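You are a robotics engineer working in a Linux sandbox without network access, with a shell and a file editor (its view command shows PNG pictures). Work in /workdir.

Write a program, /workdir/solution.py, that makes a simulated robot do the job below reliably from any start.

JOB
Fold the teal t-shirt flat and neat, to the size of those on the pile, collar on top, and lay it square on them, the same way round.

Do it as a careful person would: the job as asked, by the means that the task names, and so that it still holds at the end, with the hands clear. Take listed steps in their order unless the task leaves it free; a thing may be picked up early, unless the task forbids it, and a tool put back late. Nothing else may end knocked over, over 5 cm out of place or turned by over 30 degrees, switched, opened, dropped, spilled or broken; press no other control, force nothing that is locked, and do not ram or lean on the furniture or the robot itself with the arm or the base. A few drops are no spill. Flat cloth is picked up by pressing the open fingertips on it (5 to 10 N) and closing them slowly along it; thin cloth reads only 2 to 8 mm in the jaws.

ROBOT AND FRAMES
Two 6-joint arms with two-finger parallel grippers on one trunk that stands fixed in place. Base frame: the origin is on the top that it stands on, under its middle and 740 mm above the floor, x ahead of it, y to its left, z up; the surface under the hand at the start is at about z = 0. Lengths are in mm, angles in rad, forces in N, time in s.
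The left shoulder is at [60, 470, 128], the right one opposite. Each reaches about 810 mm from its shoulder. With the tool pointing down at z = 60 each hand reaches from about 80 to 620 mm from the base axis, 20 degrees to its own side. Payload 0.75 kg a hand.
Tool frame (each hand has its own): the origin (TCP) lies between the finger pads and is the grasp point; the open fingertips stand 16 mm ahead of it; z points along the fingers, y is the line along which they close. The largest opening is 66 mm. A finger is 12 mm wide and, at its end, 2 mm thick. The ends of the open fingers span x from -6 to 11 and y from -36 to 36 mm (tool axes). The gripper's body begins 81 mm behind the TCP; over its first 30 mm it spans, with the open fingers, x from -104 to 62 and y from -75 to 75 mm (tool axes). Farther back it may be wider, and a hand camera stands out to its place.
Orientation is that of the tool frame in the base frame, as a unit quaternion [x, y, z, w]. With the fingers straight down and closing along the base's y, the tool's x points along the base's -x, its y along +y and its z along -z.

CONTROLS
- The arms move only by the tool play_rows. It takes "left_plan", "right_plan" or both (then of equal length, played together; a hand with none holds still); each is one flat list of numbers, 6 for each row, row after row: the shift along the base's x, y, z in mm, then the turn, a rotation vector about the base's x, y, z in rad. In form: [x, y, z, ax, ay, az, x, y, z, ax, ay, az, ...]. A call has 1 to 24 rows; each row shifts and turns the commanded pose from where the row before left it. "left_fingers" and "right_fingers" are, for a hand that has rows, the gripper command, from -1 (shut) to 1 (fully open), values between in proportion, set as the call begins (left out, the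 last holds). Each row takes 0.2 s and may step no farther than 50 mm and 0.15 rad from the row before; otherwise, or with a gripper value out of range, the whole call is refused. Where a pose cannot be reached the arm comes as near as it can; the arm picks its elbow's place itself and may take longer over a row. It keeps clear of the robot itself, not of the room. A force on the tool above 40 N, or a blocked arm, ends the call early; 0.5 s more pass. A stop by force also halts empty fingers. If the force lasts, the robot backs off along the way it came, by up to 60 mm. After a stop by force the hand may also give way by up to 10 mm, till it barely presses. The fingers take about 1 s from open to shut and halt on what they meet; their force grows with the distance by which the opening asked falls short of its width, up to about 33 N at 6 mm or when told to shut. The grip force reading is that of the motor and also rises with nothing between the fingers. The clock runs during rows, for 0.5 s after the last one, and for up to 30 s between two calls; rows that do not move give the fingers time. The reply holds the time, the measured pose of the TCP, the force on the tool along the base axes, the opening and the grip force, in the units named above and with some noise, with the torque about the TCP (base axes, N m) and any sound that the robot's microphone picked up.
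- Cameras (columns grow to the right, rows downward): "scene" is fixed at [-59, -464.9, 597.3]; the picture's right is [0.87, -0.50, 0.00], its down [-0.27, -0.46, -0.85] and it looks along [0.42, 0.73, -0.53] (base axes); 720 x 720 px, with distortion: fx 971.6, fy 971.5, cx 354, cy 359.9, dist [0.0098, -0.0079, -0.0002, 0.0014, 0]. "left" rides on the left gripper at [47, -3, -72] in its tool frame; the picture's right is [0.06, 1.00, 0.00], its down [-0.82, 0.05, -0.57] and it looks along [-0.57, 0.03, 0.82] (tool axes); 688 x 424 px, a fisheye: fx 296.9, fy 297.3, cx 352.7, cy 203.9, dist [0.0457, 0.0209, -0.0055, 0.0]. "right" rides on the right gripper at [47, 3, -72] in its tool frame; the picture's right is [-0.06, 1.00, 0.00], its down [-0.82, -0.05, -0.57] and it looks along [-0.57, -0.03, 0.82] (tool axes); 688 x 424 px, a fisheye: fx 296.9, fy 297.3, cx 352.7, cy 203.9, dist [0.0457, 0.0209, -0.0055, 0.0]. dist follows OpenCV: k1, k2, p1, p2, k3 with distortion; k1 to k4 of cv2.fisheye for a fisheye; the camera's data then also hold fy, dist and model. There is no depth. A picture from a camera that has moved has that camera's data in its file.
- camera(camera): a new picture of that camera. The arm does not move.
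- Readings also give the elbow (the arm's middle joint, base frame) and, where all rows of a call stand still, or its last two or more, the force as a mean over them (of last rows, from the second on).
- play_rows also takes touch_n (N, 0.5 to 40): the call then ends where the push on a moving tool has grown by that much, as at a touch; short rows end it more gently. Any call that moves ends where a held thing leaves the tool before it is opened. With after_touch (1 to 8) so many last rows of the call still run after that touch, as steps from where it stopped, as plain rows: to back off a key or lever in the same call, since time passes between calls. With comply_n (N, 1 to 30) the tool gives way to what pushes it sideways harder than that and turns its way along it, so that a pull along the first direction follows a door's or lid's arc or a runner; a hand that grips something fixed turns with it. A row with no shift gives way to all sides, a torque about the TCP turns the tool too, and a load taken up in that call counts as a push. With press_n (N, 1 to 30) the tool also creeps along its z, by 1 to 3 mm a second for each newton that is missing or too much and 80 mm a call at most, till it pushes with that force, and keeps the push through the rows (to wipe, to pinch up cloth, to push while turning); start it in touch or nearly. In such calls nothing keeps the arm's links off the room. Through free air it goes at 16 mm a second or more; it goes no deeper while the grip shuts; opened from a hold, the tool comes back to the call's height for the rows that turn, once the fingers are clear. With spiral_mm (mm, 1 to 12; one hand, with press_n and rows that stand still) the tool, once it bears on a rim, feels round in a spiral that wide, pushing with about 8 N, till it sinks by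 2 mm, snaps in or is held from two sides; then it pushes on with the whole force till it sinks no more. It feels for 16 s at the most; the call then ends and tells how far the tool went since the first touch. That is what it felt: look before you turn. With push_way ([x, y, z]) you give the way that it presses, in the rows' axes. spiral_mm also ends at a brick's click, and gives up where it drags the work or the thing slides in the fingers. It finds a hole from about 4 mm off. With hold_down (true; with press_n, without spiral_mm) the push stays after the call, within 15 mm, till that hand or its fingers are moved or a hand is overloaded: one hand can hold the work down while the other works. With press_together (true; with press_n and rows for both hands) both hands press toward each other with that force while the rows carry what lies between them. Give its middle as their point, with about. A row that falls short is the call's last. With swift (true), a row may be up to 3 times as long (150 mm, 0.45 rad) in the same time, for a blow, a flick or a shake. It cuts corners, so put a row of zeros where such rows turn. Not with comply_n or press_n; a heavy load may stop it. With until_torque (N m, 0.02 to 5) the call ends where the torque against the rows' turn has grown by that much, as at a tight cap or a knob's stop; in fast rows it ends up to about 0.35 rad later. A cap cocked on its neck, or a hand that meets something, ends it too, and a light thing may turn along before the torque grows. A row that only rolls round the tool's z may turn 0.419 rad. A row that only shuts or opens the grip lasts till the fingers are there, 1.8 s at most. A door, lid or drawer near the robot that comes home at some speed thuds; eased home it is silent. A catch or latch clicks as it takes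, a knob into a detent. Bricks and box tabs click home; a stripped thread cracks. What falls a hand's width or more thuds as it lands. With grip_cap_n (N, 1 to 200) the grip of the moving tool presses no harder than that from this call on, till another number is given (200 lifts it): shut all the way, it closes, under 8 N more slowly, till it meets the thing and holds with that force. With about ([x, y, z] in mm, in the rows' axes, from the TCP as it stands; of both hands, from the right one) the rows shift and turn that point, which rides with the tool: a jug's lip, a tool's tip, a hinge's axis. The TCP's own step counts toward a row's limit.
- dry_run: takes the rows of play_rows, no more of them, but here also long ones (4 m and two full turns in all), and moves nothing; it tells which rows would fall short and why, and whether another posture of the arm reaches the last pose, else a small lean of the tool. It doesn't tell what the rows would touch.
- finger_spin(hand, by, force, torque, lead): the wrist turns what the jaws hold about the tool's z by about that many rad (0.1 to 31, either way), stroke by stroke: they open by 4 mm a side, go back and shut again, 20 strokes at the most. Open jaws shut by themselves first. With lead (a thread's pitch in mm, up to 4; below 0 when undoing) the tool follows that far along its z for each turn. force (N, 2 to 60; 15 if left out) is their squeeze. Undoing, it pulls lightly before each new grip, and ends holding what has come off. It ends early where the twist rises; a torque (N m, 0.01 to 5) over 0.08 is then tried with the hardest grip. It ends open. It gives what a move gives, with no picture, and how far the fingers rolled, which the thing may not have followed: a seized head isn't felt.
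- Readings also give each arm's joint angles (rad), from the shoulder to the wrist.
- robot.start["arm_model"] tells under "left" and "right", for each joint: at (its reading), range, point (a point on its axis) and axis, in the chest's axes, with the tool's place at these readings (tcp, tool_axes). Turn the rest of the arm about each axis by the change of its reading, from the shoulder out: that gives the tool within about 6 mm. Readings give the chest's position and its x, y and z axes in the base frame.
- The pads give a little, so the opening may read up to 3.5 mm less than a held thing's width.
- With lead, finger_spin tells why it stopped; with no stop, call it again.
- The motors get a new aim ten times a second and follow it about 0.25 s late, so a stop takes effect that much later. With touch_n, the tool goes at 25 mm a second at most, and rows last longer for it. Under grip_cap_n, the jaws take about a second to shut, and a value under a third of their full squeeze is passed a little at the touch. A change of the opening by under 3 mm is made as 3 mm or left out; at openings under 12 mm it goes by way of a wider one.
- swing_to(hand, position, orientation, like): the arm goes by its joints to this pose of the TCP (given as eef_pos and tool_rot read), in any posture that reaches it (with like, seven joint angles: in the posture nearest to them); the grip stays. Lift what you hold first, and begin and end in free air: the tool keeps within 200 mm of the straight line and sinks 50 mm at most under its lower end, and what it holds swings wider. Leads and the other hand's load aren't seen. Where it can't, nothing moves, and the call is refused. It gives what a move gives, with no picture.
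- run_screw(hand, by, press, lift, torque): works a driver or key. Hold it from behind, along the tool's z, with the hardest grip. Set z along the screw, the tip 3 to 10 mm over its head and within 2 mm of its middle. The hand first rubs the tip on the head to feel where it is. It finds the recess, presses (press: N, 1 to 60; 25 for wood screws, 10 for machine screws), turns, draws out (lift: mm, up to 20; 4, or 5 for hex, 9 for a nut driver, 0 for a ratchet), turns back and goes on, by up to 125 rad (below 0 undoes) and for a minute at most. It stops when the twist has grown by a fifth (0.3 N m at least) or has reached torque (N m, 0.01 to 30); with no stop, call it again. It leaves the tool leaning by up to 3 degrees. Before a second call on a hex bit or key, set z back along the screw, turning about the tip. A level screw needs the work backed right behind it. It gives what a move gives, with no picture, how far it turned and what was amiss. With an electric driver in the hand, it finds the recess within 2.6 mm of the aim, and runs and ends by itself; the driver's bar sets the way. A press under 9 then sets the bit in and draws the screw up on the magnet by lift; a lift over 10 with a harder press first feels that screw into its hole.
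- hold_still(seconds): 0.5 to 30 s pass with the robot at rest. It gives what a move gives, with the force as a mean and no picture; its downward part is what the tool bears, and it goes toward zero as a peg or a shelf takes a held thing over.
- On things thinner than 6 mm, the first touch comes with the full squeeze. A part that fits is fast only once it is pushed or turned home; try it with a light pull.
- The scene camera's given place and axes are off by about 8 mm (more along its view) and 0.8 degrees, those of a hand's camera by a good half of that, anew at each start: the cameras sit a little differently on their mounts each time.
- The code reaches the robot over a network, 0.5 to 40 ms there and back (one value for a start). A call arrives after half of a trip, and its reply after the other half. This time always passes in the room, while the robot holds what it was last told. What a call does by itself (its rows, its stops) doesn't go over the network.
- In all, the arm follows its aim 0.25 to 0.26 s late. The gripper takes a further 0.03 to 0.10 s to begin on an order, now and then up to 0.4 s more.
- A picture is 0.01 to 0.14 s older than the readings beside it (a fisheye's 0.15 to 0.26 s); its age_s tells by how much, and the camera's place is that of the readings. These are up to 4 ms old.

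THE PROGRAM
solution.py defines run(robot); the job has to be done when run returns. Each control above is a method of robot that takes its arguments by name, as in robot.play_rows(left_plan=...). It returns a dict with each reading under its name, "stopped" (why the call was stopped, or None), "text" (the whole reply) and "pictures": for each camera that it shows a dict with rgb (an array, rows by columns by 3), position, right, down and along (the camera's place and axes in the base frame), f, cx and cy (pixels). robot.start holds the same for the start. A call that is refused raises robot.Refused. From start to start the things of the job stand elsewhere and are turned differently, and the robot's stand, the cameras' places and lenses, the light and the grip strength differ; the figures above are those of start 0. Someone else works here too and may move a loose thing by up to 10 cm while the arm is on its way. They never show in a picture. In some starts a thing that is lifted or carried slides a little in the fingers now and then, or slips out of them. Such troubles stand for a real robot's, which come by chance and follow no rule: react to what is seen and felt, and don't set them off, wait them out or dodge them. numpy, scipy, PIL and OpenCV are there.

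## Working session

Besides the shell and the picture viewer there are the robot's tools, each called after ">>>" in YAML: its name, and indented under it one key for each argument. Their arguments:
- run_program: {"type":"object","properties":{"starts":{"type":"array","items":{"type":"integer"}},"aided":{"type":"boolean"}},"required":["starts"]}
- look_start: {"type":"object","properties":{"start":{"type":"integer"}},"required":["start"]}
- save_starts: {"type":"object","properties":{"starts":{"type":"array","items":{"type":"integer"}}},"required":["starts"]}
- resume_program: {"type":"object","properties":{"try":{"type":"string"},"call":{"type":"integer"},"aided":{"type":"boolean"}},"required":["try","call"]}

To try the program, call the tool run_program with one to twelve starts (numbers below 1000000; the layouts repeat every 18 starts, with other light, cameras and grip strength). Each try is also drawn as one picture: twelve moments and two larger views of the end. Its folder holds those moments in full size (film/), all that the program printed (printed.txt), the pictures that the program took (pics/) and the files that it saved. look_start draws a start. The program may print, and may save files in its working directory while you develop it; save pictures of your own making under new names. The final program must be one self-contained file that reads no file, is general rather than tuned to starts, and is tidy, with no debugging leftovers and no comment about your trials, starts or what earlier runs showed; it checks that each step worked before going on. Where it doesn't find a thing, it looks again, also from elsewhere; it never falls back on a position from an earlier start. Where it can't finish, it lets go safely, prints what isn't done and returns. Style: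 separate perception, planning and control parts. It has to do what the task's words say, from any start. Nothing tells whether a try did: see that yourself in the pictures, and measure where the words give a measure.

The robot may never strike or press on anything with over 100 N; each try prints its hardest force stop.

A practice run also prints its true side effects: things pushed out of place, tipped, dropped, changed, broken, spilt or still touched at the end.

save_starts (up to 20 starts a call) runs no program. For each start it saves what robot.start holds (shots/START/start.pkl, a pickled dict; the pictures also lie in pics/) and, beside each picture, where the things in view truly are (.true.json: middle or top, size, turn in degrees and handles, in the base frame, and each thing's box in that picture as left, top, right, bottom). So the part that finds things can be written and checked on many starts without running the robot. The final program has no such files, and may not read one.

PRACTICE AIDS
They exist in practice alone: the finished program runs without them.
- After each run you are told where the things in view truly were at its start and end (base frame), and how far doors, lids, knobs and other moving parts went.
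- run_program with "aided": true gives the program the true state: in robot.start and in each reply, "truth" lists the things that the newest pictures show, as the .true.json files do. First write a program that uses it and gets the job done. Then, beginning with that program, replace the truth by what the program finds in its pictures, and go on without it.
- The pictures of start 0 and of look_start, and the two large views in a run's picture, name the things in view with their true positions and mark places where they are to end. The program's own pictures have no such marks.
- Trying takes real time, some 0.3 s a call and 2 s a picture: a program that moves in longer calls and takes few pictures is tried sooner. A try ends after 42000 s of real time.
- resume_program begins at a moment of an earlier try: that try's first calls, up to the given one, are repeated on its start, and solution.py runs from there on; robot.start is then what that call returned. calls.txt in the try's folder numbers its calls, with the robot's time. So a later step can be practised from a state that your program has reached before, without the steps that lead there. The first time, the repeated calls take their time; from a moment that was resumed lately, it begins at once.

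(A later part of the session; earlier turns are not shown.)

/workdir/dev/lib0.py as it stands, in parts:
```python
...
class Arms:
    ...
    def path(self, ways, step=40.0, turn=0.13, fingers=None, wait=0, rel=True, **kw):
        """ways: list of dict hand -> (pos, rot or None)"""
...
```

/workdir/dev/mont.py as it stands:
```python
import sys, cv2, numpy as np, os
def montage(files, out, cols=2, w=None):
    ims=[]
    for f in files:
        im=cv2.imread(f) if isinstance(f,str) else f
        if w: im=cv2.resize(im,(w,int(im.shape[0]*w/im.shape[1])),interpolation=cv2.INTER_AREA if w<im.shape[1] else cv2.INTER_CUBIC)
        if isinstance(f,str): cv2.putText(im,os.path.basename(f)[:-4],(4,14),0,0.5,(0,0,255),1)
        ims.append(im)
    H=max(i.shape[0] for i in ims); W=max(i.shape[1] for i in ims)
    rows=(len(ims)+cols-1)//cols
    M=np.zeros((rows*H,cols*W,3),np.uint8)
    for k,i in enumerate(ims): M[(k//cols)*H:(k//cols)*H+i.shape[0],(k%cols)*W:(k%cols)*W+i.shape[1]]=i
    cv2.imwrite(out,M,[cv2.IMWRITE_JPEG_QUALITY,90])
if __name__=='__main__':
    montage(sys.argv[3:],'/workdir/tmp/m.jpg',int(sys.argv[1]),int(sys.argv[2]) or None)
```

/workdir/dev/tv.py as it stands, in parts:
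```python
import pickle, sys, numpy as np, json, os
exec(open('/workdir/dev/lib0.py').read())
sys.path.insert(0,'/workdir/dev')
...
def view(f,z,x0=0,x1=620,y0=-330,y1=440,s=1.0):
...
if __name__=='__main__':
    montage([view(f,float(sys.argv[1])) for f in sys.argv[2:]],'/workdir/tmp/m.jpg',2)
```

>>> run_program:
  starts: [0,1,4,6,7,9,10,11,12,13,14,16]
  aided: true

```text
start 0: the program ran to its end; ended at 147 s after 77 calls; force stops 0; side effects: none; picture: runs/007_start0/film.png
truly, at the start (base frame, mm): teal t-shirt middle [312.0, 22.0, 24.0], its own corners (two of the hem, then the upper outer ends) [[281.0, 36.0, 1.0], [272.0, 12.0, 1.0], [329.0, -67.0, 1.0], [214.0, 90.0, 1.0]], the middle of its top edge [322.0, 68.0, 1.0], 25% lying open; folded teal t-shirt middle [137.0, -228.0, 49.0]; folded teal t-shirt middle [143.0, -226.0, 29.0]; folded teal t-shirt middle [135.0, -223.0, 9.0]; lint roller middle [503.0, 508.0, 25.0], turned -78.0 degrees
truly, at the end (base frame, mm): teal t-shirt middle [337.0, 107.0, 13.0], its own corners (two of the hem, then the upper outer ends) [[465.0, 62.0, 33.0], [475.0, 37.0, 11.0], [248.0, 136.0, 20.0], [222.0, 121.0, 29.0]], the middle of its top edge [155.0, 111.0, 1.0], 41% lying open; folded teal t-shirt middle [137.0, -228.0, 48.0]; folded teal t-shirt middle [143.0, -226.0, 28.0]; folded teal t-shirt middle [135.0, -223.0, 9.0]; lint roller middle [503.0, 508.0, 25.0], turned -78.0 degrees; sticky notes middle [565.0, -501.0, 5.0], turned -95.0 degrees
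pinch 7.6 {'left': ([1.0, -2.0, 3.0], 10, np.float64(0.0), 4.1), 'right': ([2.0, -1.0, 4.0], 15, np.float64(0.0), 4.8)}
hang t=12.8 w=213 stop= | l p=[169 352 400] e=[-1 -3 14] F=[ 2 -2  4] g=4.1 | r p=[168 -88 396] e=[-1  9 11] F=[0 4 1] g=4.8
hang {'top_z': 405, 'own_corners': [[173, 247, 109], [172, -23, 126], [168, -78, 378], [164, 348, 384]], 'lies_open': 0.14, 'neck': [177, 131, 292]}
laidA t=17.2 w=280 stop= | l p=[437 291  50] e=[-11  -5  -5] F=[-5 -1  1] g=4.1 | r p=[ 438 -156   68] e=[-9  0 13] F=[0 3 2] g=4.8
A {'top_z': 32, 'own_corners': [[216, 193, 1], [227, -73, 1], [459, -165, 8], [471, 289, 2]], 'lies_open': 0.69, 'neck': [404, 58, 1]}
pinch 35.3 {'left': ([2.0, -2.0, 3.0], 47, np.float64(0.0), 2.2), 'right': ([-1.0, 3.0, 3.0], -43, np.float64(0.0), 5.2)}
hangB t=40.8 w=528 stop= | l p=[262 282 498] e=[ 7 -8  3] F=[ 1 -3  6] g=2.2 | r p=[263  -3 487] e=[ 8 15 -3] F=[4 9 7] g=3.3
hangB {'top_z': 495, 'own_corners': [[265, 276, 485], [276, 11, 475], [281, -17, 168], [237, 289, 140]], 'lies_open': 0.13, 'neck': [262, 113, 79]}
laidB t=47.9 w=626 stop= | l p=[508 249  42] e=[-11  -5   2] F=[ 0 -5  3] g=2.2 | r p=[465 -36  48] e=[-16  -1   8] F=[ 4  8 -1] g=3.3
B {'top_z': 42, 'own_corners': [[520, 229, 24], [495, -38, 6], [211, -79, 7], [223, 270, 9]], 'lies_open': 0.72, 'neck': [154, 116, 1]}
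pinch 67.7 {'left': ([0.0, 2.0, 2.0], -3, np.float64(0.0), 0.7)}
pinch 89.0 {'right': ([2.0, 2.0, 6.0], -3, np.float64(12.5), 7.4)}
C0 {'top_z': 41, 'own_corners': [[515, 246, 23], [472, 61, 11], [248, 135, 25], [222, 270, 7]], 'lies_open': 0.53, 'neck': [156, 115, 1]}
pinch 110.6 {'left': ([0.0, 5.0, 0.0], -3, np.float64(0.0), 1.5)}
pinch 133.2 {'left': ([2.0, -5.0, 3.0], 177, np.float64(0.0), 3.7)}
C2 {'top_z': 42, 'own_corners': [[465, 62, 33], [475, 37, 11], [248, 136, 20], [222, 121, 29]], 'lies_open': 0.41, 'neck': [155, 111, 1]}

start 1: the program ran to its end; ended at 108 s after 78 calls; force stops 0; side effects: none; picture: runs/007_start1/film.png
truly, at the start (base frame, mm): teal t-shirt middle [338.0, 93.0, 20.0], its own corners (two of the hem, then the upper outer ends) [[315.0, 118.0, -3.0], [298.0, 100.0, -3.0], [320.0, 5.0, -4.0], [275.0, 194.0, -4.0]], the middle of its top edge [366.0, 133.0, -3.0], 25% lying open; folded teal t-shirt middle [158.0, -179.0, 44.0]; folded teal t-shirt middle [164.0, -180.0, 24.0]; folded teal t-shirt middle [157.0, -175.0, 5.0]; lint roller middle [554.0, 510.0, 21.0], turned -86.0 degrees
truly, at the end (base frame, mm): teal t-shirt middle [297.0, 275.0, 13.0], its own corners (two of the hem, then the upper outer ends) [[547.0, 249.0, 15.0], [280.0, 356.0, 15.0], [273.0, 265.0, 1.0], [288.0, 379.0, 3.0]], the middle of its top edge [120.0, 255.0, 0.0], 29% lying open; folded teal t-shirt middle [163.0, -163.0, 42.0]; folded teal t-shirt middle [165.0, -181.0, 23.0]; folded teal t-shirt middle [158.0, -177.0, 4.0]; lint roller middle [554.0, 510.0, 21.0], turned -86.0 degrees; sticky notes middle [489.0, -498.0, 0.0], turned -103.0 degrees
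pinch 10.8 {'left': ([0.0, -1.0, 2.0], 10, np.float64(0.0), 2.1), 'right': ([2.0, 1.0, 3.0], 15, np.float64(0.0), 6.3)}
hang t=15.9 w=248 stop= | l p=[174 352 398] e=[ 4 -4 16] F=[ 1 -4  3] g=2.1 | r p=[172 -88 384] e=[2 9 2] F=[2 7 4] g=6.1
hang {'top_z': 392, 'own_corners': [[170, 228, 72], [165, -43, 110], [173, -79, 365], [172, 352, 381]], 'lies_open': 0.17, 'neck': [194, 136, 271]}
laidA t=20.3 w=324 stop= | l p=[434 294  44] e=[-13  -2  -8] F=[-4  1  1] g=2.1 | r p=[ 442 -160   60] e=[-6 -5  8] F=[0 3 2] g=6.3
A {'top_z': 31, 'own_corners': [[180, 164, 4], [198, -76, 12], [458, -165, 5], [462, 282, 1]], 'lies_open': 0.67, 'neck': [396, 61, -3]}
pinch 34.0 {'left': ([-1.0, -2.0, 1.0], 4, np.float64(0.0), 2.1), 'right': ([0.0, 1.0, -0.0], 4, np.float64(0.0), 0.0)}
hangB t=39.1 w=512 stop= | l p=[260 280 492] e=[  5 -10   1] F=[ 0  0 -4] g=1.9 | r p=[261  -1 483] e=[ 6 16 -3] F=[ 0 -1 -3] g=0.0
hangB {'top_z': 490, 'own_corners': [[274, 279, 479], [292, 343, 195], [293, 202, 8], [308, 330, 141]], 'lies_open': 0.12, 'neck': [218, 287, 49]}
laidB t=46.3 w=617 stop= | l p=[512 262  37] e=[-6  8  2] F=[-1  2  2] g=1.9 | r p=[473 -46  30] e=[ -7 -10  -6] F=[ 9  9 -2] g=0.0
B {'top_z': 46, 'own_corners': [[529, 273, 10], [267, 356, 13], [271, 265, 1], [286, 378, 3]], 'lies_open': 0.29, 'neck': [118, 255, -3]}
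pinch 64.6 {'left': ([-0.0, 11.0, -1.0], -178, np.float64(-5.0), 2.5)}
pinch 77.6 {'left': ([223.0, -23.0, 73.0], 12, np.float64(0.0), 0.0)}
C0 {'top_z': 45, 'own_corners': [[547, 249, 15], [280, 356, 15], [273, 265, 1], [288, 379, 3]], 'lies_open': 0.29, 'neck': [120, 255, 0]}
pinch 91.3 {'left': ([207.0, -169.0, 48.0], 12, np.float64(0.0), 0.0)}
pinch 102.5 {'left': ([174.0, -172.0, 68.0], 12, np.float64(0.0), 0.0)}
C2 {'top_z': 45, 'own_corners': [[547, 249, 15], [280, 356, 15], [273, 265, 1], [288, 379, 3]], 'lies_open': 0.29, 'neck': [120, 255, 0]}

start 4: the program ran to its end; ended at 129 s after 77 calls; force stops 0; side effects: none; picture: runs/007_start4/film.png
truly, at the start (base frame, mm): teal t-shirt middle [330.0, 46.0, 23.0], its own corners (two of the hem, then the upper outer ends) [[301.0, 64.0, -1.0], [290.0, 41.0, -1.0], [338.0, -44.0, -1.0], [241.0, 125.0, -1.0]], the middle of its top edge [346.0, 91.0, -1.0], 25% lying open; folded teal t-shirt middle [182.0, -222.0, 47.0]; folded teal t-shirt middle [188.0, -221.0, 27.0]; folded teal t-shirt middle [181.0, -217.0, 7.0]; lint roller middle [597.0, 482.0, 23.0], turned -91.0 degrees
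truly, at the end (base frame, mm): teal t-shirt middle [326.0, 104.0, 9.0], its own corners (two of the hem, then the upper outer ends) [[555.0, 177.0, 18.0], [450.0, 66.0, 36.0], [198.0, 143.0, 16.0], [249.0, 31.0, 25.0]], the middle of its top edge [130.0, 113.0, -1.0], 42% lying open; folded teal t-shirt middle [183.0, -213.0, 45.0]; folded teal t-shirt middle [189.0, -222.0, 26.0]; folded teal t-shirt middle [181.0, -218.0, 7.0]; lint roller middle [597.0, 482.0, 23.0], turned -91.0 degrees; sticky notes middle [448.0, -517.0, 3.0], turned -108.0 degrees
pinch 10.9 {'left': ([2.0, -3.0, 1.0], 10, np.float64(0.0), 3.9), 'right': ([3.0, 0.0, 2.0], 15, np.float64(0.0), 6.2)}
hang t=16.0 w=270 stop= | l p=[172 352 398] e=[ 3 -4 14] F=[ 2 -5  4] g=3.9 | r p=[169 -86 393] e=[ 0 11  9] F=[ 3 13  8] g=6.2
hang {'top_z': 404, 'own_corners': [[181, 254, 115], [176, -14, 134], [175, -84, 375], [171, 351, 380]], 'lies_open': 0.16, 'neck': [185, 138, 294]}
laidA t=20.4 w=334 stop= | l p=[435 292  50] e=[-13  -3  -4] F=[-5 -2  0] g=3.9 | r p=[ 437 -155   64] e=[-11   0  10] F=[-1  3  1] g=6.4
A {'top_z': 33, 'own_corners': [[215, 212, 5], [230, -66, -1], [467, -155, 3], [479, 302, 12]], 'lies_open': 0.68, 'neck': [396, 71, -1]}
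pinch 36.7 {'left': ([2.0, -3.0, 1.0], 48, np.float64(0.0), 1.7), 'right': ([-1.0, 3.0, 1.0], -42, np.float64(0.0), 4.8)}
hangB t=41.8 w=566 stop= | l p=[262 282 494] e=[ 6 -8  2] F=[ 1 -1  0] g=1.7 | r p=[263  -2 486] e=[ 8 15 -2] F=[4 8 8] g=4.5
hangB {'top_z': 489, 'own_corners': [[269, 285, 487], [274, 0, 477], [281, -63, 172], [257, 299, 130]], 'lies_open': 0.17, 'neck': [262, 109, 74]}
laidB t=48.9 w=663 stop= | l p=[511 254  42] e=[-8  0  5] F=[ 0 -2  3] g=1.7 | r p=[469 -42  49] e=[-12  -6  10] F=[3 4 1] g=4.5
B {'top_z': 26, 'own_corners': [[523, 249, 19], [484, -41, 16], [199, -102, 8], [254, 327, 9]], 'lies_open': 0.84, 'neck': [130, 106, 2]}
pinch 64.9 {'right': ([-0.0, 1.0, 2.0], 0, np.float64(0.0), 1.7)}
pinch 84.9 {'right': ([-1.0, 4.0, 2.0], 0, np.float64(5.0), 7.0)}
C0 {'top_z': 47, 'own_corners': [[526, 247, 20], [450, 66, 37], [201, 146, 19], [254, 327, 9]], 'lies_open': 0.6, 'neck': [130, 108, 0]}
pinch 101.9 {'left': ([2.0, -1.0, 2.0], 0, np.float64(0.0), 2.2)}
pinch 120.9 {'left': ([-1.0, -5.0, -1.0], 180, np.float64(-17.5), 1.1)}
C2 {'top_z': 46, 'own_corners': [[555, 177, 18], [450, 66, 36], [198, 143, 16], [249, 31, 25]], 'lies_open': 0.42, 'neck': [130, 113, -1]}

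start 6: the program ran to its end; ended at 131 s after 77 calls; force stops 0; side effects: none; picture: runs/007_start6/film.png
truly, at the start (base frame, mm): teal t-shirt middle [305.0, 108.0, 24.0], its own corners (two of the hem, then the upper outer ends) [[279.0, 130.0, 1.0], [264.0, 109.0, 1.0], [297.0, 17.0, 0.0], [230.0, 200.0, 0.0]], the middle of its top edge [327.0, 150.0, 1.0], 25% lying open; lint roller middle [495.0, 583.0, 25.0], turned -81.0 degrees; folded teal t-shirt middle [103.0, -166.0, 48.0]; folded teal t-shirt middle [109.0, -166.0, 28.0]; folded teal t-shirt middle [102.0, -161.0, 9.0]
truly, at the end (base frame, mm): teal t-shirt middle [336.0, 114.0, 11.0], its own corners (two of the hem, then the upper outer ends) [[468.0, 251.0, 15.0], [477.0, 119.0, 16.0], [260.0, 113.0, 25.0], [241.0, 58.0, 18.0]], the middle of its top edge [140.0, 113.0, 1.0], 43% lying open; folded teal t-shirt middle [104.0, -165.0, 47.0]; sticky notes middle [507.0, -427.0, 4.0], turned -98.0 degrees; folded teal t-shirt middle [109.0, -166.0, 28.0]; folded teal t-shirt middle [102.0, -161.0, 9.0]
pinch 7.2 {'left': ([1.0, -3.0, 1.0], 10, np.float64(0.0), 3.7), 'right': ([-0.0, 2.0, 4.0], 15, np.float64(0.0), 6.3)}
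hang t=12.3 w=201 stop= | l p=[173 350 398] e=[ 4 -6 12] F=[ 2 -4  4] g=3.7 | r p=[170 -87 384] e=[ 0 10 -2] F=[ 2 10  5] g=6.3
hang {'top_z': 399, 'own_corners': [[175, 257, 102], [177, -13, 110], [171, -90, 370], [171, 347, 381]], 'lies_open': 0.17, 'neck': [203, 130, 292]}
laidA t=16.8 w=275 stop= | l p=[438 291  52] e=[-10  -5  -4] F=[-3 -3  0] g=3.7 | r p=[ 436 -153   64] e=[-12   3   8] F=[0 4 1] g=6.3
A {'top_z': 35, 'own_corners': [[213, 208, 1], [222, -70, 1], [472, -162, 6], [471, 286, 1]], 'lies_open': 0.7, 'neck': [441, 57, 1]}
pinch 30.0 {'left': ([2.0, -2.0, 1.0], 47, np.float64(0.0), 2.0), 'right': ([-1.0, -1.0, 3.0], -43, np.float64(0.0), 3.4)}
hangB t=34.9 w=489 stop= | l p=[263 283 494] e=[ 7 -8  0] F=[ 0 -1 -4] g=1.9 | r p=[261  -4 488] e=[ 6 13 -2] F=[-1  0 -4] g=3.2
hangB {'top_z': 494, 'own_corners': [[269, 280, 480], [270, 15, 468], [287, -41, 155], [245, 319, 146]], 'lies_open': 0.17, 'neck': [252, 130, 75]}
laidB t=42.0 w=630 stop= | l p=[509 252  44] e=[-10  -1   4] F=[ 0 -2  2] g=1.9 | r p=[467 -39  47] e=[-14  -3   7] F=[3 5 1] g=3.2
B {'top_z': 35, 'own_corners': [[521, 263, 14], [478, -36, 5], [201, -65, 24], [243, 346, 10]], 'lies_open': 0.84, 'neck': [134, 122, 1]}
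pinch 68.8 {'right': ([1.0, 5.0, 5.0], 179, np.float64(-7.5), 4.8)}
pinch 86.7 {'right': ([1.0, 3.0, 5.0], -1, np.float64(0.0), 3.4)}
C0 {'top_z': 48, 'own_corners': [[507, 265, 14], [481, 117, 17], [265, 139, 26], [242, 346, 9]], 'lies_open': 0.62, 'neck': [143, 111, 1]}
pinch 106.0 {'left': ([-63.0, -23.0, 102.0], 179, np.float64(0.0), 0.0)}
pinch 121.8 {'left': ([0.0, -1.0, 1.0], -1, np.float64(0.0), 1.5)}
C2 {'top_z': 48, 'own_corners': [[468, 251, 15], [477, 119, 16], [260, 113, 25], [241, 58, 18]], 'lies_open': 0.43, 'neck': [140, 113, 1]}

start 7: the program ran to its end; ended at 124 s after 77 calls; force stops 0; side effects: none; picture: runs/007_start7/film.png
truly, at the start (base frame, mm): teal t-shirt middle [219.0, 73.0, 22.0], its own corners (two of the hem, then the upper outer ends) [[196.0, 98.0, -2.0], [179.0, 79.0, -2.0], [201.0, -16.0, -2.0], [156.0, 173.0, -2.0]], the middle of its top edge [247.0, 112.0, -2.0], 25% lying open; folded teal t-shirt middle [202.0, -238.0, 46.0]; folded teal t-shirt middle [208.0, -238.0, 26.0]; folded teal t-shirt middle [201.0, -233.0, 6.0]; lint roller middle [472.0, 559.0, 22.0], turned -78.0 degrees
truly, at the end (base frame, mm): teal t-shirt middle [288.0, -1.0, 10.0], its own corners (two of the hem, then the upper outer ends) [[306.0, -100.0, 16.0], [513.0, 34.0, 21.0], [251.0, -114.0, 10.0], [173.0, 121.0, -2.0]], the middle of its top edge [187.0, -25.0, -2.0], 37% lying open; folded teal t-shirt middle [202.0, -238.0, 46.0]; folded teal t-shirt middle [208.0, -238.0, 26.0]; folded teal t-shirt middle [201.0, -233.0, 6.0]; sticky notes middle [534.0, -449.0, 2.0], turned -95.0 degrees
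pinch 11.2 {'left': ([-0.0, -2.0, 2.0], 10, np.float64(0.0), 1.8), 'right': ([2.0, 2.0, 0.0], 15, np.float64(0.0), 4.4)}
hang t=16.1 w=238 stop= | l p=[174 351 393] e=[ 4 -5 10] F=[ 1 -2  3] g=1.8 | r p=[174 -88 392] e=[4 9 9] F=[2 8 4] g=4.4
hang {'top_z': 396, 'own_corners': [[161, 200, 74], [160, -62, 132], [157, -102, 323], [164, 358, 372]], 'lies_open': 0.17, 'neck': [183, 140, 268]}
laidA t=20.5 w=292 stop= | l p=[438 298  50] e=[-10   2  -3] F=[-4  0  0] g=1.8 | r p=[ 439 -161   63] e=[-9 -5 10] F=[0 2 2] g=4.4
A {'top_z': 17, 'own_corners': [[165, 168, -2], [231, -103, -2], [426, -153, -2], [434, 311, 5]], 'lies_open': 0.71, 'neck': [371, 90, -2]}
pinch 36.9 {'left': ([1.0, -3.0, 0.0], 14, np.float64(0.0), 0.0), 'right': ([1.0, 2.0, 0.0], 14, np.float64(0.0), 5.3)}
hangB t=42.7 w=496 stop= | l p=[261 280 496] e=[  6 -10   5] F=[ 2 -2  3] g=0.0 | r p=[260  -2 486] e=[ 5 15 -1] F=[ 4 10  9] g=2.2
hangB {'top_z': 497, 'own_corners': [[212, -5, 222], [247, -3, 470], [270, -52, 161], [246, 108, 33]], 'lies_open': 0.15, 'neck': [290, -8, 57]}
laidB t=49.8 w=598 stop= | l p=[512 260  39] e=[-5  6  3] F=[ 0 -1  3] g=0.0 | r p=[471 -47  28] e=[ -8 -11  -9] F=[ 8  8 -2] g=2.2
B {'top_z': 44, 'own_corners': [[229, -76, 19], [478, -54, 1], [207, -94, 24], [175, 117, 2]], 'lies_open': 0.32, 'neck': [176, -2, 2]}
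pinch 65.0 {'left': ([0.0, -2.0, 1.0], -20, np.float64(0.0), 4.6)}
pinch 78.2 {'left': ([1.0, -1.0, 1.0], -20, np.float64(0.0), 5.5)}
C0 {'top_z': 46, 'own_corners': [[218, -110, 11], [461, -88, -2], [203, -124, 8], [177, 117, -1]], 'lies_open': 0.35, 'neck': [168, -17, -2]}
pinch 94.3 {'left': ([0.0, -3.0, -0.0], -20, np.float64(0.0), 0.0)}
pinch 112.5 {'right': ([-0.0, 5.0, 1.0], 160, np.float64(0.0), 3.1)}
C2 {'top_z': 42, 'own_corners': [[306, -100, 16], [513, 34, 21], [251, -114, 10], [173, 121, -2]], 'lies_open': 0.37, 'neck': [187, -25, -2]}

start 9: the program ran to its end; ended at 124 s after 77 calls; force stops 0; side effects: none; picture: runs/007_start9/film.png
truly, at the start (base frame, mm): teal t-shirt middle [335.0, 42.0, 25.0], its own corners (two of the hem, then the upper outer ends) [[303.0, 54.0, 1.0], [296.0, 30.0, 1.0], [359.0, -45.0, 1.0], [233.0, 103.0, 1.0]], the middle of its top edge [342.0, 89.0, 1.0], 25% lying open; folded teal t-shirt middle [85.0, -235.0, 49.0]; folded teal t-shirt middle [91.0, -238.0, 29.0]; folded teal t-shirt middle [87.0, -231.0, 9.0]
truly, at the end (base frame, mm): teal t-shirt middle [336.0, 141.0, 11.0], its own corners (two of the hem, then the upper outer ends) [[501.0, 132.0, 9.0], [414.0, 76.0, 17.0], [243.0, 184.0, 14.0], [240.0, 133.0, 20.0]], the middle of its top edge [147.0, 159.0, 1.0], 40% lying open; folded teal t-shirt middle [85.0, -235.0, 49.0]; folded teal t-shirt middle [91.0, -238.0, 29.0]; folded teal t-shirt middle [87.0, -231.0, 9.0]; sticky notes middle [442.0, -509.0, 5.0], turned -108.0 degrees; lint roller middle [595.0, 490.0, 25.0], turned -91.0 degrees
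pinch 11.0 {'left': ([2.0, -4.0, 4.0], 10, np.float64(0.0), 4.0), 'right': ([-1.0, 1.0, 2.0], 15, np.float64(0.0), 6.1)}
hang t=16.7 w=316 stop= | l p=[173 351 399] e=[ 3 -5 13] F=[ 3 -6  4] g=4.0 | r p=[172 -85 387] e=[ 2 11  1] F=[ 3 14  7] g=5.4
hang {'top_z': 403, 'own_corners': [[182, 268, 118], [166, -2, 117], [178, -89, 378], [169, 351, 379]], 'lies_open': 0.17, 'neck': [194, 137, 296]}
laidA t=21.1 w=376 stop= | l p=[434 292  53] e=[-14  -4  -3] F=[-5 -3  0] g=3.6 | r p=[ 434 -154   66] e=[-13   1  11] F=[0 4 2] g=5.4
A {'top_z': 41, 'own_corners': [[185, 210, 1], [253, -53, 1], [531, -56, 6], [444, 341, 2]], 'lies_open': 0.67, 'neck': [404, 113, 1]}
pinch 33.8 {'left': ([3.0, -1.0, 3.0], 14, np.float64(0.0), 2.9), 'right': ([-2.0, 4.0, 2.0], 14, np.float64(0.0), 3.2)}
hangB t=38.9 w=556 stop= | l p=[260 285 495] e=[ 5 -6  1] F=[-1  0 -6] g=2.9 | r p=[264  -5 492] e=[ 9 13  3] F=[ 0  0 -4] g=2.5
hangB {'top_z': 496, 'own_corners': [[262, 280, 477], [279, 8, 475], [260, -19, 181], [260, 291, 155]], 'lies_open': 0.14, 'neck': [279, 133, 88]}
laidB t=46.1 w=654 stop= | l p=[510 247  43] e=[-7 -7  5] F=[ 0 -4  2] g=2.9 | r p=[463 -37  35] e=[-16  -1  -5] F=[ 8 12 -1] g=2.5
B {'top_z': 26, 'own_corners': [[527, 254, 6], [484, -24, 6], [226, -78, 10], [242, 302, 21]], 'lies_open': 0.79, 'neck': [162, 146, 5]}
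pinch 60.6 {'left': ([2.0, -1.0, 3.0], -5, np.float64(0.0), 3.6)}
pinch 76.9 {'left': ([0.0, -3.0, 4.0], -5, np.float64(0.0), 4.0)}
C0 {'top_z': 43, 'own_corners': [[527, 252, 7], [420, 68, 17], [248, 199, 18], [242, 303, 21]], 'lies_open': 0.56, 'neck': [155, 150, 3]}
pinch 97.9 {'left': ([4.0, -3.0, 2.0], -5, np.float64(0.0), 3.2)}
pinch 115.8 {'left': ([3.0, -4.0, 4.0], 175, np.float64(0.0), 2.9)}
C2 {'top_z': 47, 'own_corners': [[501, 132, 9], [414, 76, 17], [243, 184, 14], [240, 133, 20]], 'lies_open': 0.4, 'neck': [147, 159, 1]}

start 10: the program ran to its end; ended at 130 s after 77 calls; force stops 0; side effects: none; picture: runs/007_start10/film.png
truly, at the start (base frame, mm): teal t-shirt middle [285.0, 159.0, 17.0], its own corners (two of the hem, then the upper outer ends) [[251.0, 159.0, -6.0], [254.0, 133.0, -6.0], [340.0, 87.0, -6.0], [168.0, 179.0, -7.0]], the middle of its top edge [274.0, 206.0, -6.0], 25% lying open; folded teal t-shirt middle [142.0, -214.0, 41.0]; folded teal t-shirt middle [148.0, -212.0, 22.0]; folded teal t-shirt middle [140.0, -210.0, 2.0]; lint roller middle [452.0, 598.0, 18.0], turned -76.0 degrees
truly, at the end (base frame, mm): teal t-shirt middle [336.0, 95.0, 4.0], its own corners (two of the hem, then the upper outer ends) [[519.0, 116.0, 13.0], [441.0, -8.0, 8.0], [260.0, 128.0, 8.0], [276.0, 32.0, 14.0]], the middle of its top edge [143.0, 98.0, -6.0], 44% lying open; folded teal t-shirt middle [144.0, -209.0, 40.0]; folded teal t-shirt middle [148.0, -212.0, 20.0]; folded teal t-shirt middle [140.0, -210.0, 2.0]; sticky notes middle [565.0, -406.0, -3.0], turned -93.0 degrees
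pinch 11.3 {'left': ([2.0, -4.0, 4.0], 10, np.float64(0.0), 3.4), 'right': ([-1.0, 1.0, 6.0], 15, np.float64(17.5), 5.4)}
hang t=16.7 w=260 stop= | l p=[174 350 388] e=[ 4 -6  9] F=[ 3 -1  4] g=3.0 | r p=[192 -77 393] e=[22 19 14] F=[ 2 10  8] g=5.3
   !! right row 12 (row 12: joint 5 at its end (1 is at the shoulder); short by 20.0 mm and 0.052 rad)
hang {'top_z': 394, 'own_corners': [[175, 231, 78], [185, -36, 113], [195, -72, 369], [169, 346, 377]], 'lies_open': 0.19, 'neck': [194, 136, 264]}
laidA t=21.2 w=339 stop= | l p=[434 297  47] e=[-14   1  -2] F=[-5  0  0] g=3.2 | r p=[ 436 -156   57] e=[-12  -1   8] F=[0 2 1] g=5.3
A {'top_z': 40, 'own_corners': [[199, 192, -6], [210, -83, -6], [450, -169, 16], [466, 272, 1]], 'lies_open': 0.69, 'neck': [385, 57, -6]}
pinch 37.5 {'left': ([4.0, -3.0, 3.0], 47, np.float64(0.0), 1.9), 'right': ([0.0, 4.0, 3.0], -43, np.float64(0.0), 6.2)}
hangB t=43.1 w=650 stop= | l p=[263 278 490] e=[  8 -12   2] F=[ 1 -2 -1] g=1.8 | r p=[261  -3 482] e=[ 6 15 -1] F=[2 5 4] g=3.8
hangB {'top_z': 484, 'own_corners': [[268, 273, 474], [266, 6, 473], [307, -52, 176], [235, 264, 120]], 'lies_open': 0.19, 'neck': [269, 97, 68]}
laidB t=50.2 w=728 stop= | l p=[509 255  38] e=[-10   1   6] F=[ 0 -2  1] g=1.8 | r p=[470 -40  31] e=[-11  -4  -3] F=[5 8 0] g=3.5
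B {'top_z': 29, 'own_corners': [[519, 255, 10], [482, -35, 9], [232, -100, 11], [227, 325, 3]], 'lies_open': 0.83, 'neck': [135, 97, -6]}
pinch 66.4 {'right': ([-46.0, -80.0, 109.0], -178, np.float64(-7.5), 0.0)}
pinch 81.7 {'right': ([1.0, 1.0, 4.0], 2, np.float64(0.0), 2.6)}
C0 {'top_z': 33, 'own_corners': [[521, 253, 13], [429, -11, 10], [240, 144, 18], [229, 323, 3]], 'lies_open': 0.63, 'neck': [136, 92, -6]}
pinch 102.9 {'left': ([2.0, -7.0, 4.0], -178, np.float64(-2.5), 2.9)}
pinch 120.4 {'left': ([2.0, -5.0, 2.0], 2, np.float64(0.0), 2.2)}
C2 {'top_z': 32, 'own_corners': [[519, 116, 13], [441, -8, 8], [260, 128, 8], [276, 32, 14]], 'lies_open': 0.44, 'neck': [143, 98, -6]}

start 11: the program ran to its end; ended at 130 s after 77 calls; force stops 0; side effects: none; picture: runs/007_start11/film.png
truly, at the start (base frame, mm): teal t-shirt middle [327.0, 42.0, 22.0], its own corners (two of the hem, then the upper outer ends) [[301.0, 64.0, -1.0], [286.0, 43.0, -1.0], [322.0, -48.0, -2.0], [250.0, 133.0, -2.0]], the middle of its top edge [349.0, 85.0, -1.0], 25% lying open; folded teal t-shirt middle [103.0, -193.0, 46.0]; folded teal t-shirt middle [109.0, -195.0, 26.0]; lint roller middle [592.0, 510.0, 23.0], turned -89.0 degrees; folded teal t-shirt middle [104.0, -188.0, 7.0]
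truly, at the end (base frame, mm): teal t-shirt middle [365.0, 141.0, 7.0], its own corners (two of the hem, then the upper outer ends) [[520.0, 262.0, 10.0], [479.0, 115.0, 21.0], [311.0, 170.0, 20.0], [269.0, 166.0, 23.0]], the middle of its top edge [164.0, 120.0, 0.0], 50% lying open; folded teal t-shirt middle [103.0, -193.0, 46.0]; folded teal t-shirt middle [109.0, -195.0, 26.0]; sticky notes middle [463.0, -492.0, 2.0], turned -106.0 degrees; folded teal t-shirt middle [104.0, -188.0, 7.0]
pinch 11.2 {'left': ([1.0, -3.0, 2.0], 10, np.float64(0.0), 2.9), 'right': ([0.0, 2.0, 4.0], 15, np.float64(0.0), 6.3)}
hang t=16.5 w=265 stop= | l p=[171 352 396] e=[ 2 -4 12] F=[ 1 -4  4] g=2.9 | r p=[168 -85 394] e=[-1 11 10] F=[ 2 10  5] g=6.3
hang {'top_z': 400, 'own_corners': [[166, 259, 115], [152, -12, 129], [171, -79, 375], [171, 350, 381]], 'lies_open': 0.18, 'neck': [201, 131, 284]}
laidA t=20.9 w=324 stop= | l p=[436 290  50] e=[-11  -6  -4] F=[-5 -3  1] g=2.9 | r p=[ 437 -154   64] e=[-11   1  11] F=[1 6 2] g=6.3
A {'top_z': 41, 'own_corners': [[235, 206, -1], [217, -69, -1], [453, -166, 17], [449, 278, -2]], 'lies_open': 0.64, 'neck': [422, 36, -1]}
pinch 33.0 {'left': ([0.0, -3.0, 1.0], -4, np.float64(0.0), 2.7), 'right': ([0.0, 3.0, 4.0], -4, np.float64(0.0), 3.8)}
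hangB t=37.9 w=480 stop= | l p=[263 284 494] e=[ 8 -6  2] F=[ 0  0 -4] g=2.7 | r p=[262  -4 484] e=[ 7 14 -4] F=[ 0  0 -3] g=3.4
hangB {'top_z': 492, 'own_corners': [[264, 279, 480], [267, 21, 466], [297, -51, 181], [252, 319, 159]], 'lies_open': 0.16, 'neck': [260, 138, 83]}
laidB t=45.1 w=582 stop= | l p=[507 251  42] e=[-10  -3   5] F=[ 0 -3  3] g=2.7 | r p=[464 -38  37] e=[-16  -2  -1] F=[ 8 13 -2] g=3.4
B {'top_z': 28, 'own_corners': [[526, 263, 4], [485, -20, 5], [231, -88, 4], [262, 261, 28]], 'lies_open': 0.81, 'neck': [152, 134, 6]}
pinch 61.1 {'right': ([1.0, 4.0, 5.0], -2, np.float64(20.0), 4.8)}
pinch 80.9 {'right': ([-2.0, 1.0, 3.0], -2, np.float64(0.0), 6.9)}
C0 {'top_z': 47, 'own_corners': [[525, 263, 7], [480, 115, 21], [308, 167, 22], [269, 254, 27]], 'lies_open': 0.56, 'neck': [165, 121, -1]}
pinch 102.3 {'left': ([-62.0, -23.0, 101.0], 178, np.float64(-5.0), 0.0)}
pinch 121.9 {'left': ([-1.0, 1.0, 4.0], -2, np.float64(0.0), 5.5)}
C2 {'top_z': 47, 'own_corners': [[520, 262, 10], [479, 115, 21], [311, 170, 20], [269, 166, 23]], 'lies_open': 0.5, 'neck': [164, 120, 0]}

start 12: the program ran to its end; ended at 124 s after 77 calls; force stops 0; side effects: none; picture: runs/007_start12/film.png
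truly, at the start (base frame, mm): teal t-shirt middle [327.0, 69.0, 19.0], its own corners (two of the hem, then the upper outer ends) [[304.0, 94.0, -4.0], [287.0, 75.0, -4.0], [311.0, -20.0, -5.0], [261.0, 168.0, -5.0]], the middle of its top edge [354.0, 109.0, -4.0], 25% lying open; folded teal t-shirt middle [131.0, -211.0, 43.0]; folded teal t-shirt middle [136.0, -214.0, 23.0]; folded teal t-shirt middle [132.0, -207.0, 4.0]; lint roller middle [582.0, 495.0, 20.0], turned -91.0 degrees
truly, at the end (base frame, mm): teal t-shirt middle [326.0, 94.0, 6.0], its own corners (two of the hem, then the upper outer ends) [[480.0, 99.0, 18.0], [458.0, 60.0, 13.0], [208.0, 61.0, 16.0], [218.0, 72.0, 31.0]], the middle of its top edge [143.0, 79.0, -1.0], 42% lying open; folded teal t-shirt middle [131.0, -211.0, 43.0]; folded teal t-shirt middle [136.0, -214.0, 23.0]; folded teal t-shirt middle [132.0, -207.0, 4.0]; sticky notes middle [418.0, -502.0, -1.0], turned -108.0 degrees
pinch 11.0 {'left': ([2.0, -2.0, 4.0], 10, np.float64(0.0), 4.2), 'right': ([1.0, 2.0, 4.0], 15, np.float64(0.0), 6.7)}
hang t=16.0 w=282 stop= | l p=[174 350 394] e=[ 5 -5 13] F=[ 2 -5  3] g=3.8 | r p=[172 -86 387] e=[ 2 10  6] F=[ 2 13  7] g=6.7
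hang {'top_z': 396, 'own_corners': [[179, 262, 107], [176, -6, 117], [174, -80, 373], [175, 349, 375]], 'lies_open': 0.15, 'neck': [188, 142, 284]}
laidA t=20.4 w=352 stop= | l p=[434 291  47] e=[-14  -5  -4] F=[-4 -4  1] g=3.8 | r p=[ 436 -153   59] e=[-12   2   8] F=[0 4 0] g=6.7
A {'top_z': 32, 'own_corners': [[187, 210, -4], [240, -60, -4], [518, -65, 3], [453, 322, -5]], 'lies_open': 0.66, 'neck': [376, 97, -4]}
pinch 33.6 {'left': ([2.0, -1.0, 3.0], 56, np.float64(0.0), 1.9), 'right': ([1.0, 1.0, 4.0], -34, np.float64(0.0), 4.2)}
hangB t=38.4 w=506 stop= | l p=[260 282 489] e=[ 5 -8 -1] F=[ 0  0 -4] g=1.9 | r p=[261  -4 480] e=[ 6 14 -5] F=[1 4 0] g=3.8
hangB {'top_z': 483, 'own_corners': [[269, 278, 473], [276, 14, 463], [296, -17, 159], [255, 270, 115]], 'lies_open': 0.15, 'neck': [249, 103, 62]}
laidB t=45.9 w=618 stop= | l p=[512 254  40] e=[-7  0  5] F=[ 0 -2  2] g=1.9 | r p=[473 -40  51] e=[-8 -6 15] F=[-3  0  1] g=3.8
B {'top_z': 26, 'own_corners': [[507, 243, 6], [490, -38, 0], [213, -47, 6], [197, 269, 7]], 'lies_open': 0.73, 'neck': [142, 87, 0]}
pinch 63.4 {'right': ([3.0, 0.0, 3.0], 2, np.float64(0.0), 2.9)}
pinch 82.3 {'right': ([0.0, 4.0, 5.0], 2, np.float64(10.0), 5.4)}
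C0 {'top_z': 33, 'own_corners': [[492, 258, 2], [458, 73, 15], [209, 72, 24], [195, 270, 6]], 'lies_open': 0.56, 'neck': [142, 87, 0]}
pinch 99.8 {'left': ([-1.0, -2.0, 0.0], 2, np.float64(0.0), 1.6)}
pinch 115.1 {'left': ([0.0, -5.0, 3.0], 2, np.float64(10.0), 0.6)}
C2 {'top_z': 35, 'own_corners': [[480, 99, 18], [458, 60, 13], [208, 61, 16], [218, 72, 31]], 'lies_open': 0.42, 'neck': [143, 79, -1]}

start 13: the program ran to its end; ended at 134 s after 77 calls; force stops 0; side effects: none; picture: runs/007_start13/film.png
truly, at the start (base frame, mm): teal t-shirt middle [286.0, -5.0, 24.0], its own corners (two of the hem, then the upper outer ends) [[261.0, 18.0, 1.0], [245.0, -2.0, 1.0], [275.0, -95.0, 0.0], [215.0, 90.0, 0.0]], the middle of its top edge [310.0, 36.0, 1.0], 25% lying open; folded teal t-shirt middle [135.0, -244.0, 48.0]; folded teal t-shirt middle [141.0, -246.0, 28.0]; folded teal t-shirt middle [136.0, -239.0, 9.0]; sticky notes middle [394.0, -594.0, 4.0], turned -110.0 degrees; lint roller middle [591.0, 396.0, 25.0], turned -93.0 degrees
truly, at the end (base frame, mm): teal t-shirt middle [344.0, 118.0, 11.0], its own corners (two of the hem, then the upper outer ends) [[502.0, 122.0, 26.0], [428.0, 48.0, 32.0], [268.0, 149.0, 13.0], [249.0, 131.0, 31.0]], the middle of its top edge [154.0, 113.0, 6.0], 46% lying open; folded teal t-shirt middle [135.0, -244.0, 48.0]; folded teal t-shirt middle [141.0, -246.0, 28.0]; folded teal t-shirt middle [136.0, -239.0, 9.0]; lint roller middle [591.0, 396.0, 25.0], turned -93.0 degrees; sticky notes middle [394.0, -594.0, 4.0], turned -110.0 degrees
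pinch 11.3 {'left': ([2.0, -2.0, 3.0], 10, np.float64(0.0), 6.8), 'right': ([2.0, 1.0, 2.0], 15, np.float64(0.0), 6.4)}
hang t=17.3 w=307 stop= | l p=[171 353 401] e=[ 2 -3 15] F=[ 2 -4  3] g=3.6 | r p=[169 -86 390] e=[ 0 10  4] F=[1 8 1] g=6.4
hang {'top_z': 402, 'own_corners': [[171, 258, 116], [162, -10, 127], [169, -87, 383], [170, 351, 383]], 'lies_open': 0.21, 'neck': [212, 129, 297]}
laidA t=21.7 w=372 stop= | l p=[435 290  54] e=[-13  -6  -1] F=[-5 -2  1] g=3.6 | r p=[ 440 -154   63] e=[-8  1  7] F=[-1  3  2] g=6.4
A {'top_z': 32, 'own_corners': [[215, 213, 1], [228, -67, 1], [476, -156, 22], [463, 290, 0]], 'lies_open': 0.67, 'neck': [431, 62, 2]}
pinch 34.0 {'left': ([1.0, -4.0, 2.0], 3, np.float64(0.0), 2.4), 'right': ([1.0, 3.0, 3.0], 3, np.float64(0.0), 2.8)}
hangB t=38.9 w=503 stop= | l p=[262 283 493] e=[ 7 -7 -2] F=[ 1  0 -5] g=2.4 | r p=[263  -3 484] e=[ 8 15 -6] F=[ 0  2 -2] g=2.4
hangB {'top_z': 492, 'own_corners': [[266, 279, 486], [274, 15, 462], [330, -23, 187], [244, 300, 153]], 'lies_open': 0.18, 'neck': [273, 118, 86]}
laidB t=46.2 w=610 stop= | l p=[510 252  45] e=[-7 -2  6] F=[-1 -2  2] g=2.4 | r p=[465 -42  40] e=[-15  -6   0] F=[ 8 12 -1] g=2.8
B {'top_z': 28, 'own_corners': [[523, 256, 17], [487, -35, 6], [245, -106, 7], [254, 251, 23]], 'lies_open': 0.8, 'neck': [155, 113, 7]}
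pinch 62.4 {'right': ([-0.0, 2.0, 3.0], 0, np.float64(0.0), 2.0)}
pinch 81.8 {'left': ([3.0, -1.0, 2.0], 0, np.float64(5.0), 3.6)}
C0 {'top_z': 47, 'own_corners': [[522, 253, 19], [427, 53, 32], [262, 177, 23], [253, 250, 23]], 'lies_open': 0.57, 'neck': [153, 114, 6]}
pinch 102.7 {'left': ([3.0, 1.0, 4.0], 0, np.float64(0.0), 7.2)}
pinch 125.3 {'left': ([3.0, -3.0, 4.0], 180, np.float64(0.0), 2.8)}
C2 {'top_z': 46, 'own_corners': [[502, 122, 26], [428, 48, 32], [268, 149, 13], [249, 131, 31]], 'lies_open': 0.46, 'neck': [154, 113, 6]}

start 14: the program ran to its end; ended at 138 s after 77 calls; force stops 0; side effects: none; picture: runs/007_start14/film.png
truly, at the start (base frame, mm): teal t-shirt middle [317.0, 104.0, 15.0], its own corners (two of the hem, then the upper outer ends) [[284.0, 115.0, -8.0], [278.0, 90.0, -8.0], [343.0, 17.0, -8.0], [213.0, 162.0, -9.0]], the middle of its top edge [322.0, 151.0, -8.0], 25% lying open; folded teal t-shirt middle [186.0, -223.0, 39.0]; folded teal t-shirt middle [192.0, -222.0, 20.0]; folded teal t-shirt middle [185.0, -218.0, 0.0]; lint roller middle [533.0, 557.0, 16.0], turned -83.0 degrees
truly, at the end (base frame, mm): teal t-shirt middle [332.0, 95.0, 0.0], its own corners (two of the hem, then the upper outer ends) [[513.0, 229.0, 22.0], [463.0, 111.0, 24.0], [254.0, 52.0, -1.0], [248.0, 51.0, 16.0]], the middle of its top edge [134.0, 110.0, -6.0], 47% lying open; folded teal t-shirt middle [186.0, -223.0, 39.0]; folded teal t-shirt middle [192.0, -222.0, 20.0]; folded teal t-shirt middle [185.0, -218.0, 0.0]; sticky notes middle [520.0, -452.0, -5.0], turned -100.0 degrees
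pinch 11.1 {'left': ([1.0, -2.0, 3.0], 10, np.float64(0.0), 3.1), 'right': ([3.0, 2.0, 4.0], 15, np.float64(0.0), 6.2)}
hang t=16.6 w=276 stop= | l p=[174 352 390] e=[ 4 -3 13] F=[ 2 -6  2] g=3.1 | r p=[171 -86 388] e=[ 1 10 11] F=[ 3 14  7] g=4.6
hang {'top_z': 391, 'own_corners': [[172, 253, 107], [160, -18, 121], [172, -77, 363], [166, 355, 371]], 'lies_open': 0.2, 'neck': [216, 136, 287]}
laidA t=21.0 w=336 stop= | l p=[435 293  43] e=[-13  -3  -4] F=[-5 -2  1] g=2.9 | r p=[ 437 -155   57] e=[-11   1  10] F=[1 4 2] g=4.6
A {'top_z': 30, 'own_corners': [[207, 204, -8], [218, -79, -8], [440, -167, -6], [468, 284, -6]], 'lies_open': 0.7, 'neck': [411, 65, -8]}
pinch 38.1 {'left': ([2.0, -2.0, 2.0], 47, np.float64(0.0), 1.5), 'right': ([0.0, 3.0, 2.0], -43, np.float64(0.0), 4.8)}
hangB t=43.0 w=560 stop= | l p=[263 280 486] e=[  8 -10   1] F=[-1 -1 -4] g=1.5 | r p=[261  -7 482] e=[ 6 10  1] F=[ 0 -1 -4] g=4.6
hangB {'top_z': 490, 'own_corners': [[265, 277, 468], [269, -3, 475], [257, -58, 154], [250, 295, 120]], 'lies_open': 0.18, 'neck': [257, 96, 64]}
laidB t=50.1 w=639 stop= | l p=[511 255  37] e=[-8  1  6] F=[ 2 -1  2] g=1.3 | r p=[472 -39  38] e=[-9 -3  6] F=[2 4 1] g=4.6
B {'top_z': 31, 'own_corners': [[511, 242, 3], [479, -42, 8], [203, -29, 24], [245, 334, -2]], 'lies_open': 0.8, 'neck': [125, 111, -3]}
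pinch 69.5 {'right': ([2.0, 3.0, 4.0], 178, np.float64(-5.0), 5.7)}
pinch 94.3 {'left': ([1.0, -4.0, 4.0], -2, np.float64(0.0), 6.6)}
C0 {'top_z': 36, 'own_corners': [[515, 233, 2], [466, 110, 25], [253, 68, 11], [251, 332, -1]], 'lies_open': 0.62, 'neck': [131, 107, -3]}
pinch 112.5 {'left': ([-69.0, -20.0, 113.0], 178, np.float64(0.0), 0.0)}
pinch 128.3 {'left': ([2.0, -3.0, 2.0], -2, np.float64(0.0), 2.0)}
C2 {'top_z': 36, 'own_corners': [[513, 229, 22], [463, 111, 24], [254, 52, -1], [248, 51, 16]], 'lies_open': 0.47, 'neck': [134, 110, -6]}

start 16: the program ran to its end; ended at 126 s after 77 calls; force stops 0; side effects: none; picture: runs/007_start16/film.png
truly, at the start (base frame, mm): teal t-shirt middle [266.0, 68.0, 23.0], its own corners (two of the hem, then the upper outer ends) [[236.0, 85.0, -1.0], [225.0, 62.0, -1.0], [275.0, -22.0, -1.0], [175.0, 145.0, -1.0]], the middle of its top edge [280.0, 113.0, -1.0], 25% lying open; folded teal t-shirt middle [154.0, -261.0, 47.0]; folded teal t-shirt middle [160.0, -263.0, 27.0]; folded teal t-shirt middle [154.0, -257.0, 7.0]; lint roller middle [551.0, 468.0, 24.0], turned -86.0 degrees
truly, at the end (base frame, mm): teal t-shirt middle [327.0, 95.0, 11.0], its own corners (two of the hem, then the upper outer ends) [[542.0, 167.0, 13.0], [473.0, 119.0, 18.0], [275.0, 117.0, 11.0], [230.0, 13.0, 14.0]], the middle of its top edge [128.0, 105.0, 0.0], 39% lying open; folded teal t-shirt middle [154.0, -261.0, 47.0]; folded teal t-shirt middle [160.0, -263.0, 27.0]; folded teal t-shirt middle [154.0, -257.0, 7.0]; sticky notes middle [487.0, -540.0, 3.0], turned -103.0 degrees
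pinch 7.7 {'left': ([1.0, -3.0, 1.0], 10, np.float64(0.0), 4.6), 'right': ([2.0, 1.0, 2.0], 15, np.float64(0.0), 4.9)}
hang t=13.1 w=208 stop= | l p=[176 352 398] e=[ 6 -4 15] F=[ 2 -4  5] g=4.6 | r p=[168 -89 393] e=[-1  8  9] F=[1 9 4] g=4.9
hang {'top_z': 408, 'own_corners': [[171, 257, 122], [165, -13, 130], [168, -84, 375], [175, 347, 388]], 'lies_open': 0.18, 'neck': [188, 130, 294]}
laidA t=17.4 w=274 stop= | l p=[434 289  48] e=[-14  -7  -6] F=[-5 -1  1] g=4.6 | r p=[ 438 -154   63] e=[-10   1   9] F=[0 3 3] g=4.9
A {'top_z': 38, 'own_corners': [[217, 208, 0], [224, -74, -1], [461, -164, 14], [480, 289, 5]], 'lies_open': 0.68, 'neck': [399, 57, 2]}
pinch 30.8 {'left': ([2.0, -2.0, 1.0], 46, np.float64(0.0), 1.9), 'right': ([1.0, 7.0, 1.0], -44, np.float64(0.0), 3.4)}
hangB t=35.7 w=426 stop= | l p=[264 284 495] e=[ 9 -7  2] F=[ 0  0 -5] g=1.9 | r p=[258  -5 488] e=[ 3 13  0] F=[3 5 4] g=3.4
hangB {'top_z': 501, 'own_corners': [[270, 279, 484], [264, -1, 480], [265, -44, 155], [234, 300, 137]], 'lies_open': 0.14, 'neck': [243, 104, 72]}
laidB t=42.9 w=499 stop= | l p=[509 252  43] e=[-10  -2   5] F=[ 0 -2  2] g=1.5 | r p=[472 -38  44] e=[-9 -3  6] F=[2 5 1] g=3.4
B {'top_z': 26, 'own_corners': [[514, 245, 20], [478, -49, 14], [209, -96, -1], [230, 333, 7]], 'lies_open': 0.86, 'neck': [120, 104, 1]}
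pinch 62.5 {'right': ([-0.0, 4.0, 2.0], 179, np.float64(-5.0), 7.2)}
pinch 80.5 {'right': ([1.0, 3.0, 2.0], -1, np.float64(0.0), 1.9)}
C0 {'top_z': 45, 'own_corners': [[543, 240, 15], [480, 116, 17], [278, 137, 15], [234, 331, 7]], 'lies_open': 0.63, 'neck': [130, 98, 0]}
pinch 100.4 {'left': ([-76.0, -22.0, 110.0], 179, np.float64(-12.5), 0.0)}
pinch 116.2 {'left': ([2.0, -1.0, 1.0], -1, np.float64(0.0), 2.3)}
C2 {'top_z': 46, 'own_corners': [[542, 167, 13], [473, 119, 18], [275, 117, 11], [230, 13, 14]], 'lies_open': 0.39, 'neck': [128, 105, 0]}
```

```bash
cd /workdir
cat > dev/grid.py <<'EOF'
# usage: grid.py RUNPREFIX name1,name2 [starts] -> tmp/m.jpg
import sys, glob, os
sys.path.insert(0,'/workdir/dev')
from tv import *
pre=sys.argv[1]; names=sys.argv[2].split(',')
dirs=sorted(glob.glob(f'/workdir/runs/{pre}_start*'),key=lambda d:int(d.split('start')[-1]))
if len(sys.argv)>3: dirs=[f'/workdir/runs/{pre}_start{s}' for s in sys.argv[3].split(',')]
ims=[]
for d in dirs:
    for n in names:
        f=f'{d}/{n}.pkl'
        if not os.path.exists(f): ims.append(np.zeros((10,10,3),np.uint8)); continue
        T=view(f,0,x0=60,x1=600,y0=-200,y1=400,s=1.5)
        cv2.putText(T,d.split('start')[-1],(370,350),0,0.6,(0,0,255),2)
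        ims.append(T)
montage(ims,'/workdir/tmp/m.jpg',4)
EOF
python3 dev/grid.py 007 A,B,C0,C2 4,6,9,10,16
```

```text
(no output)
```

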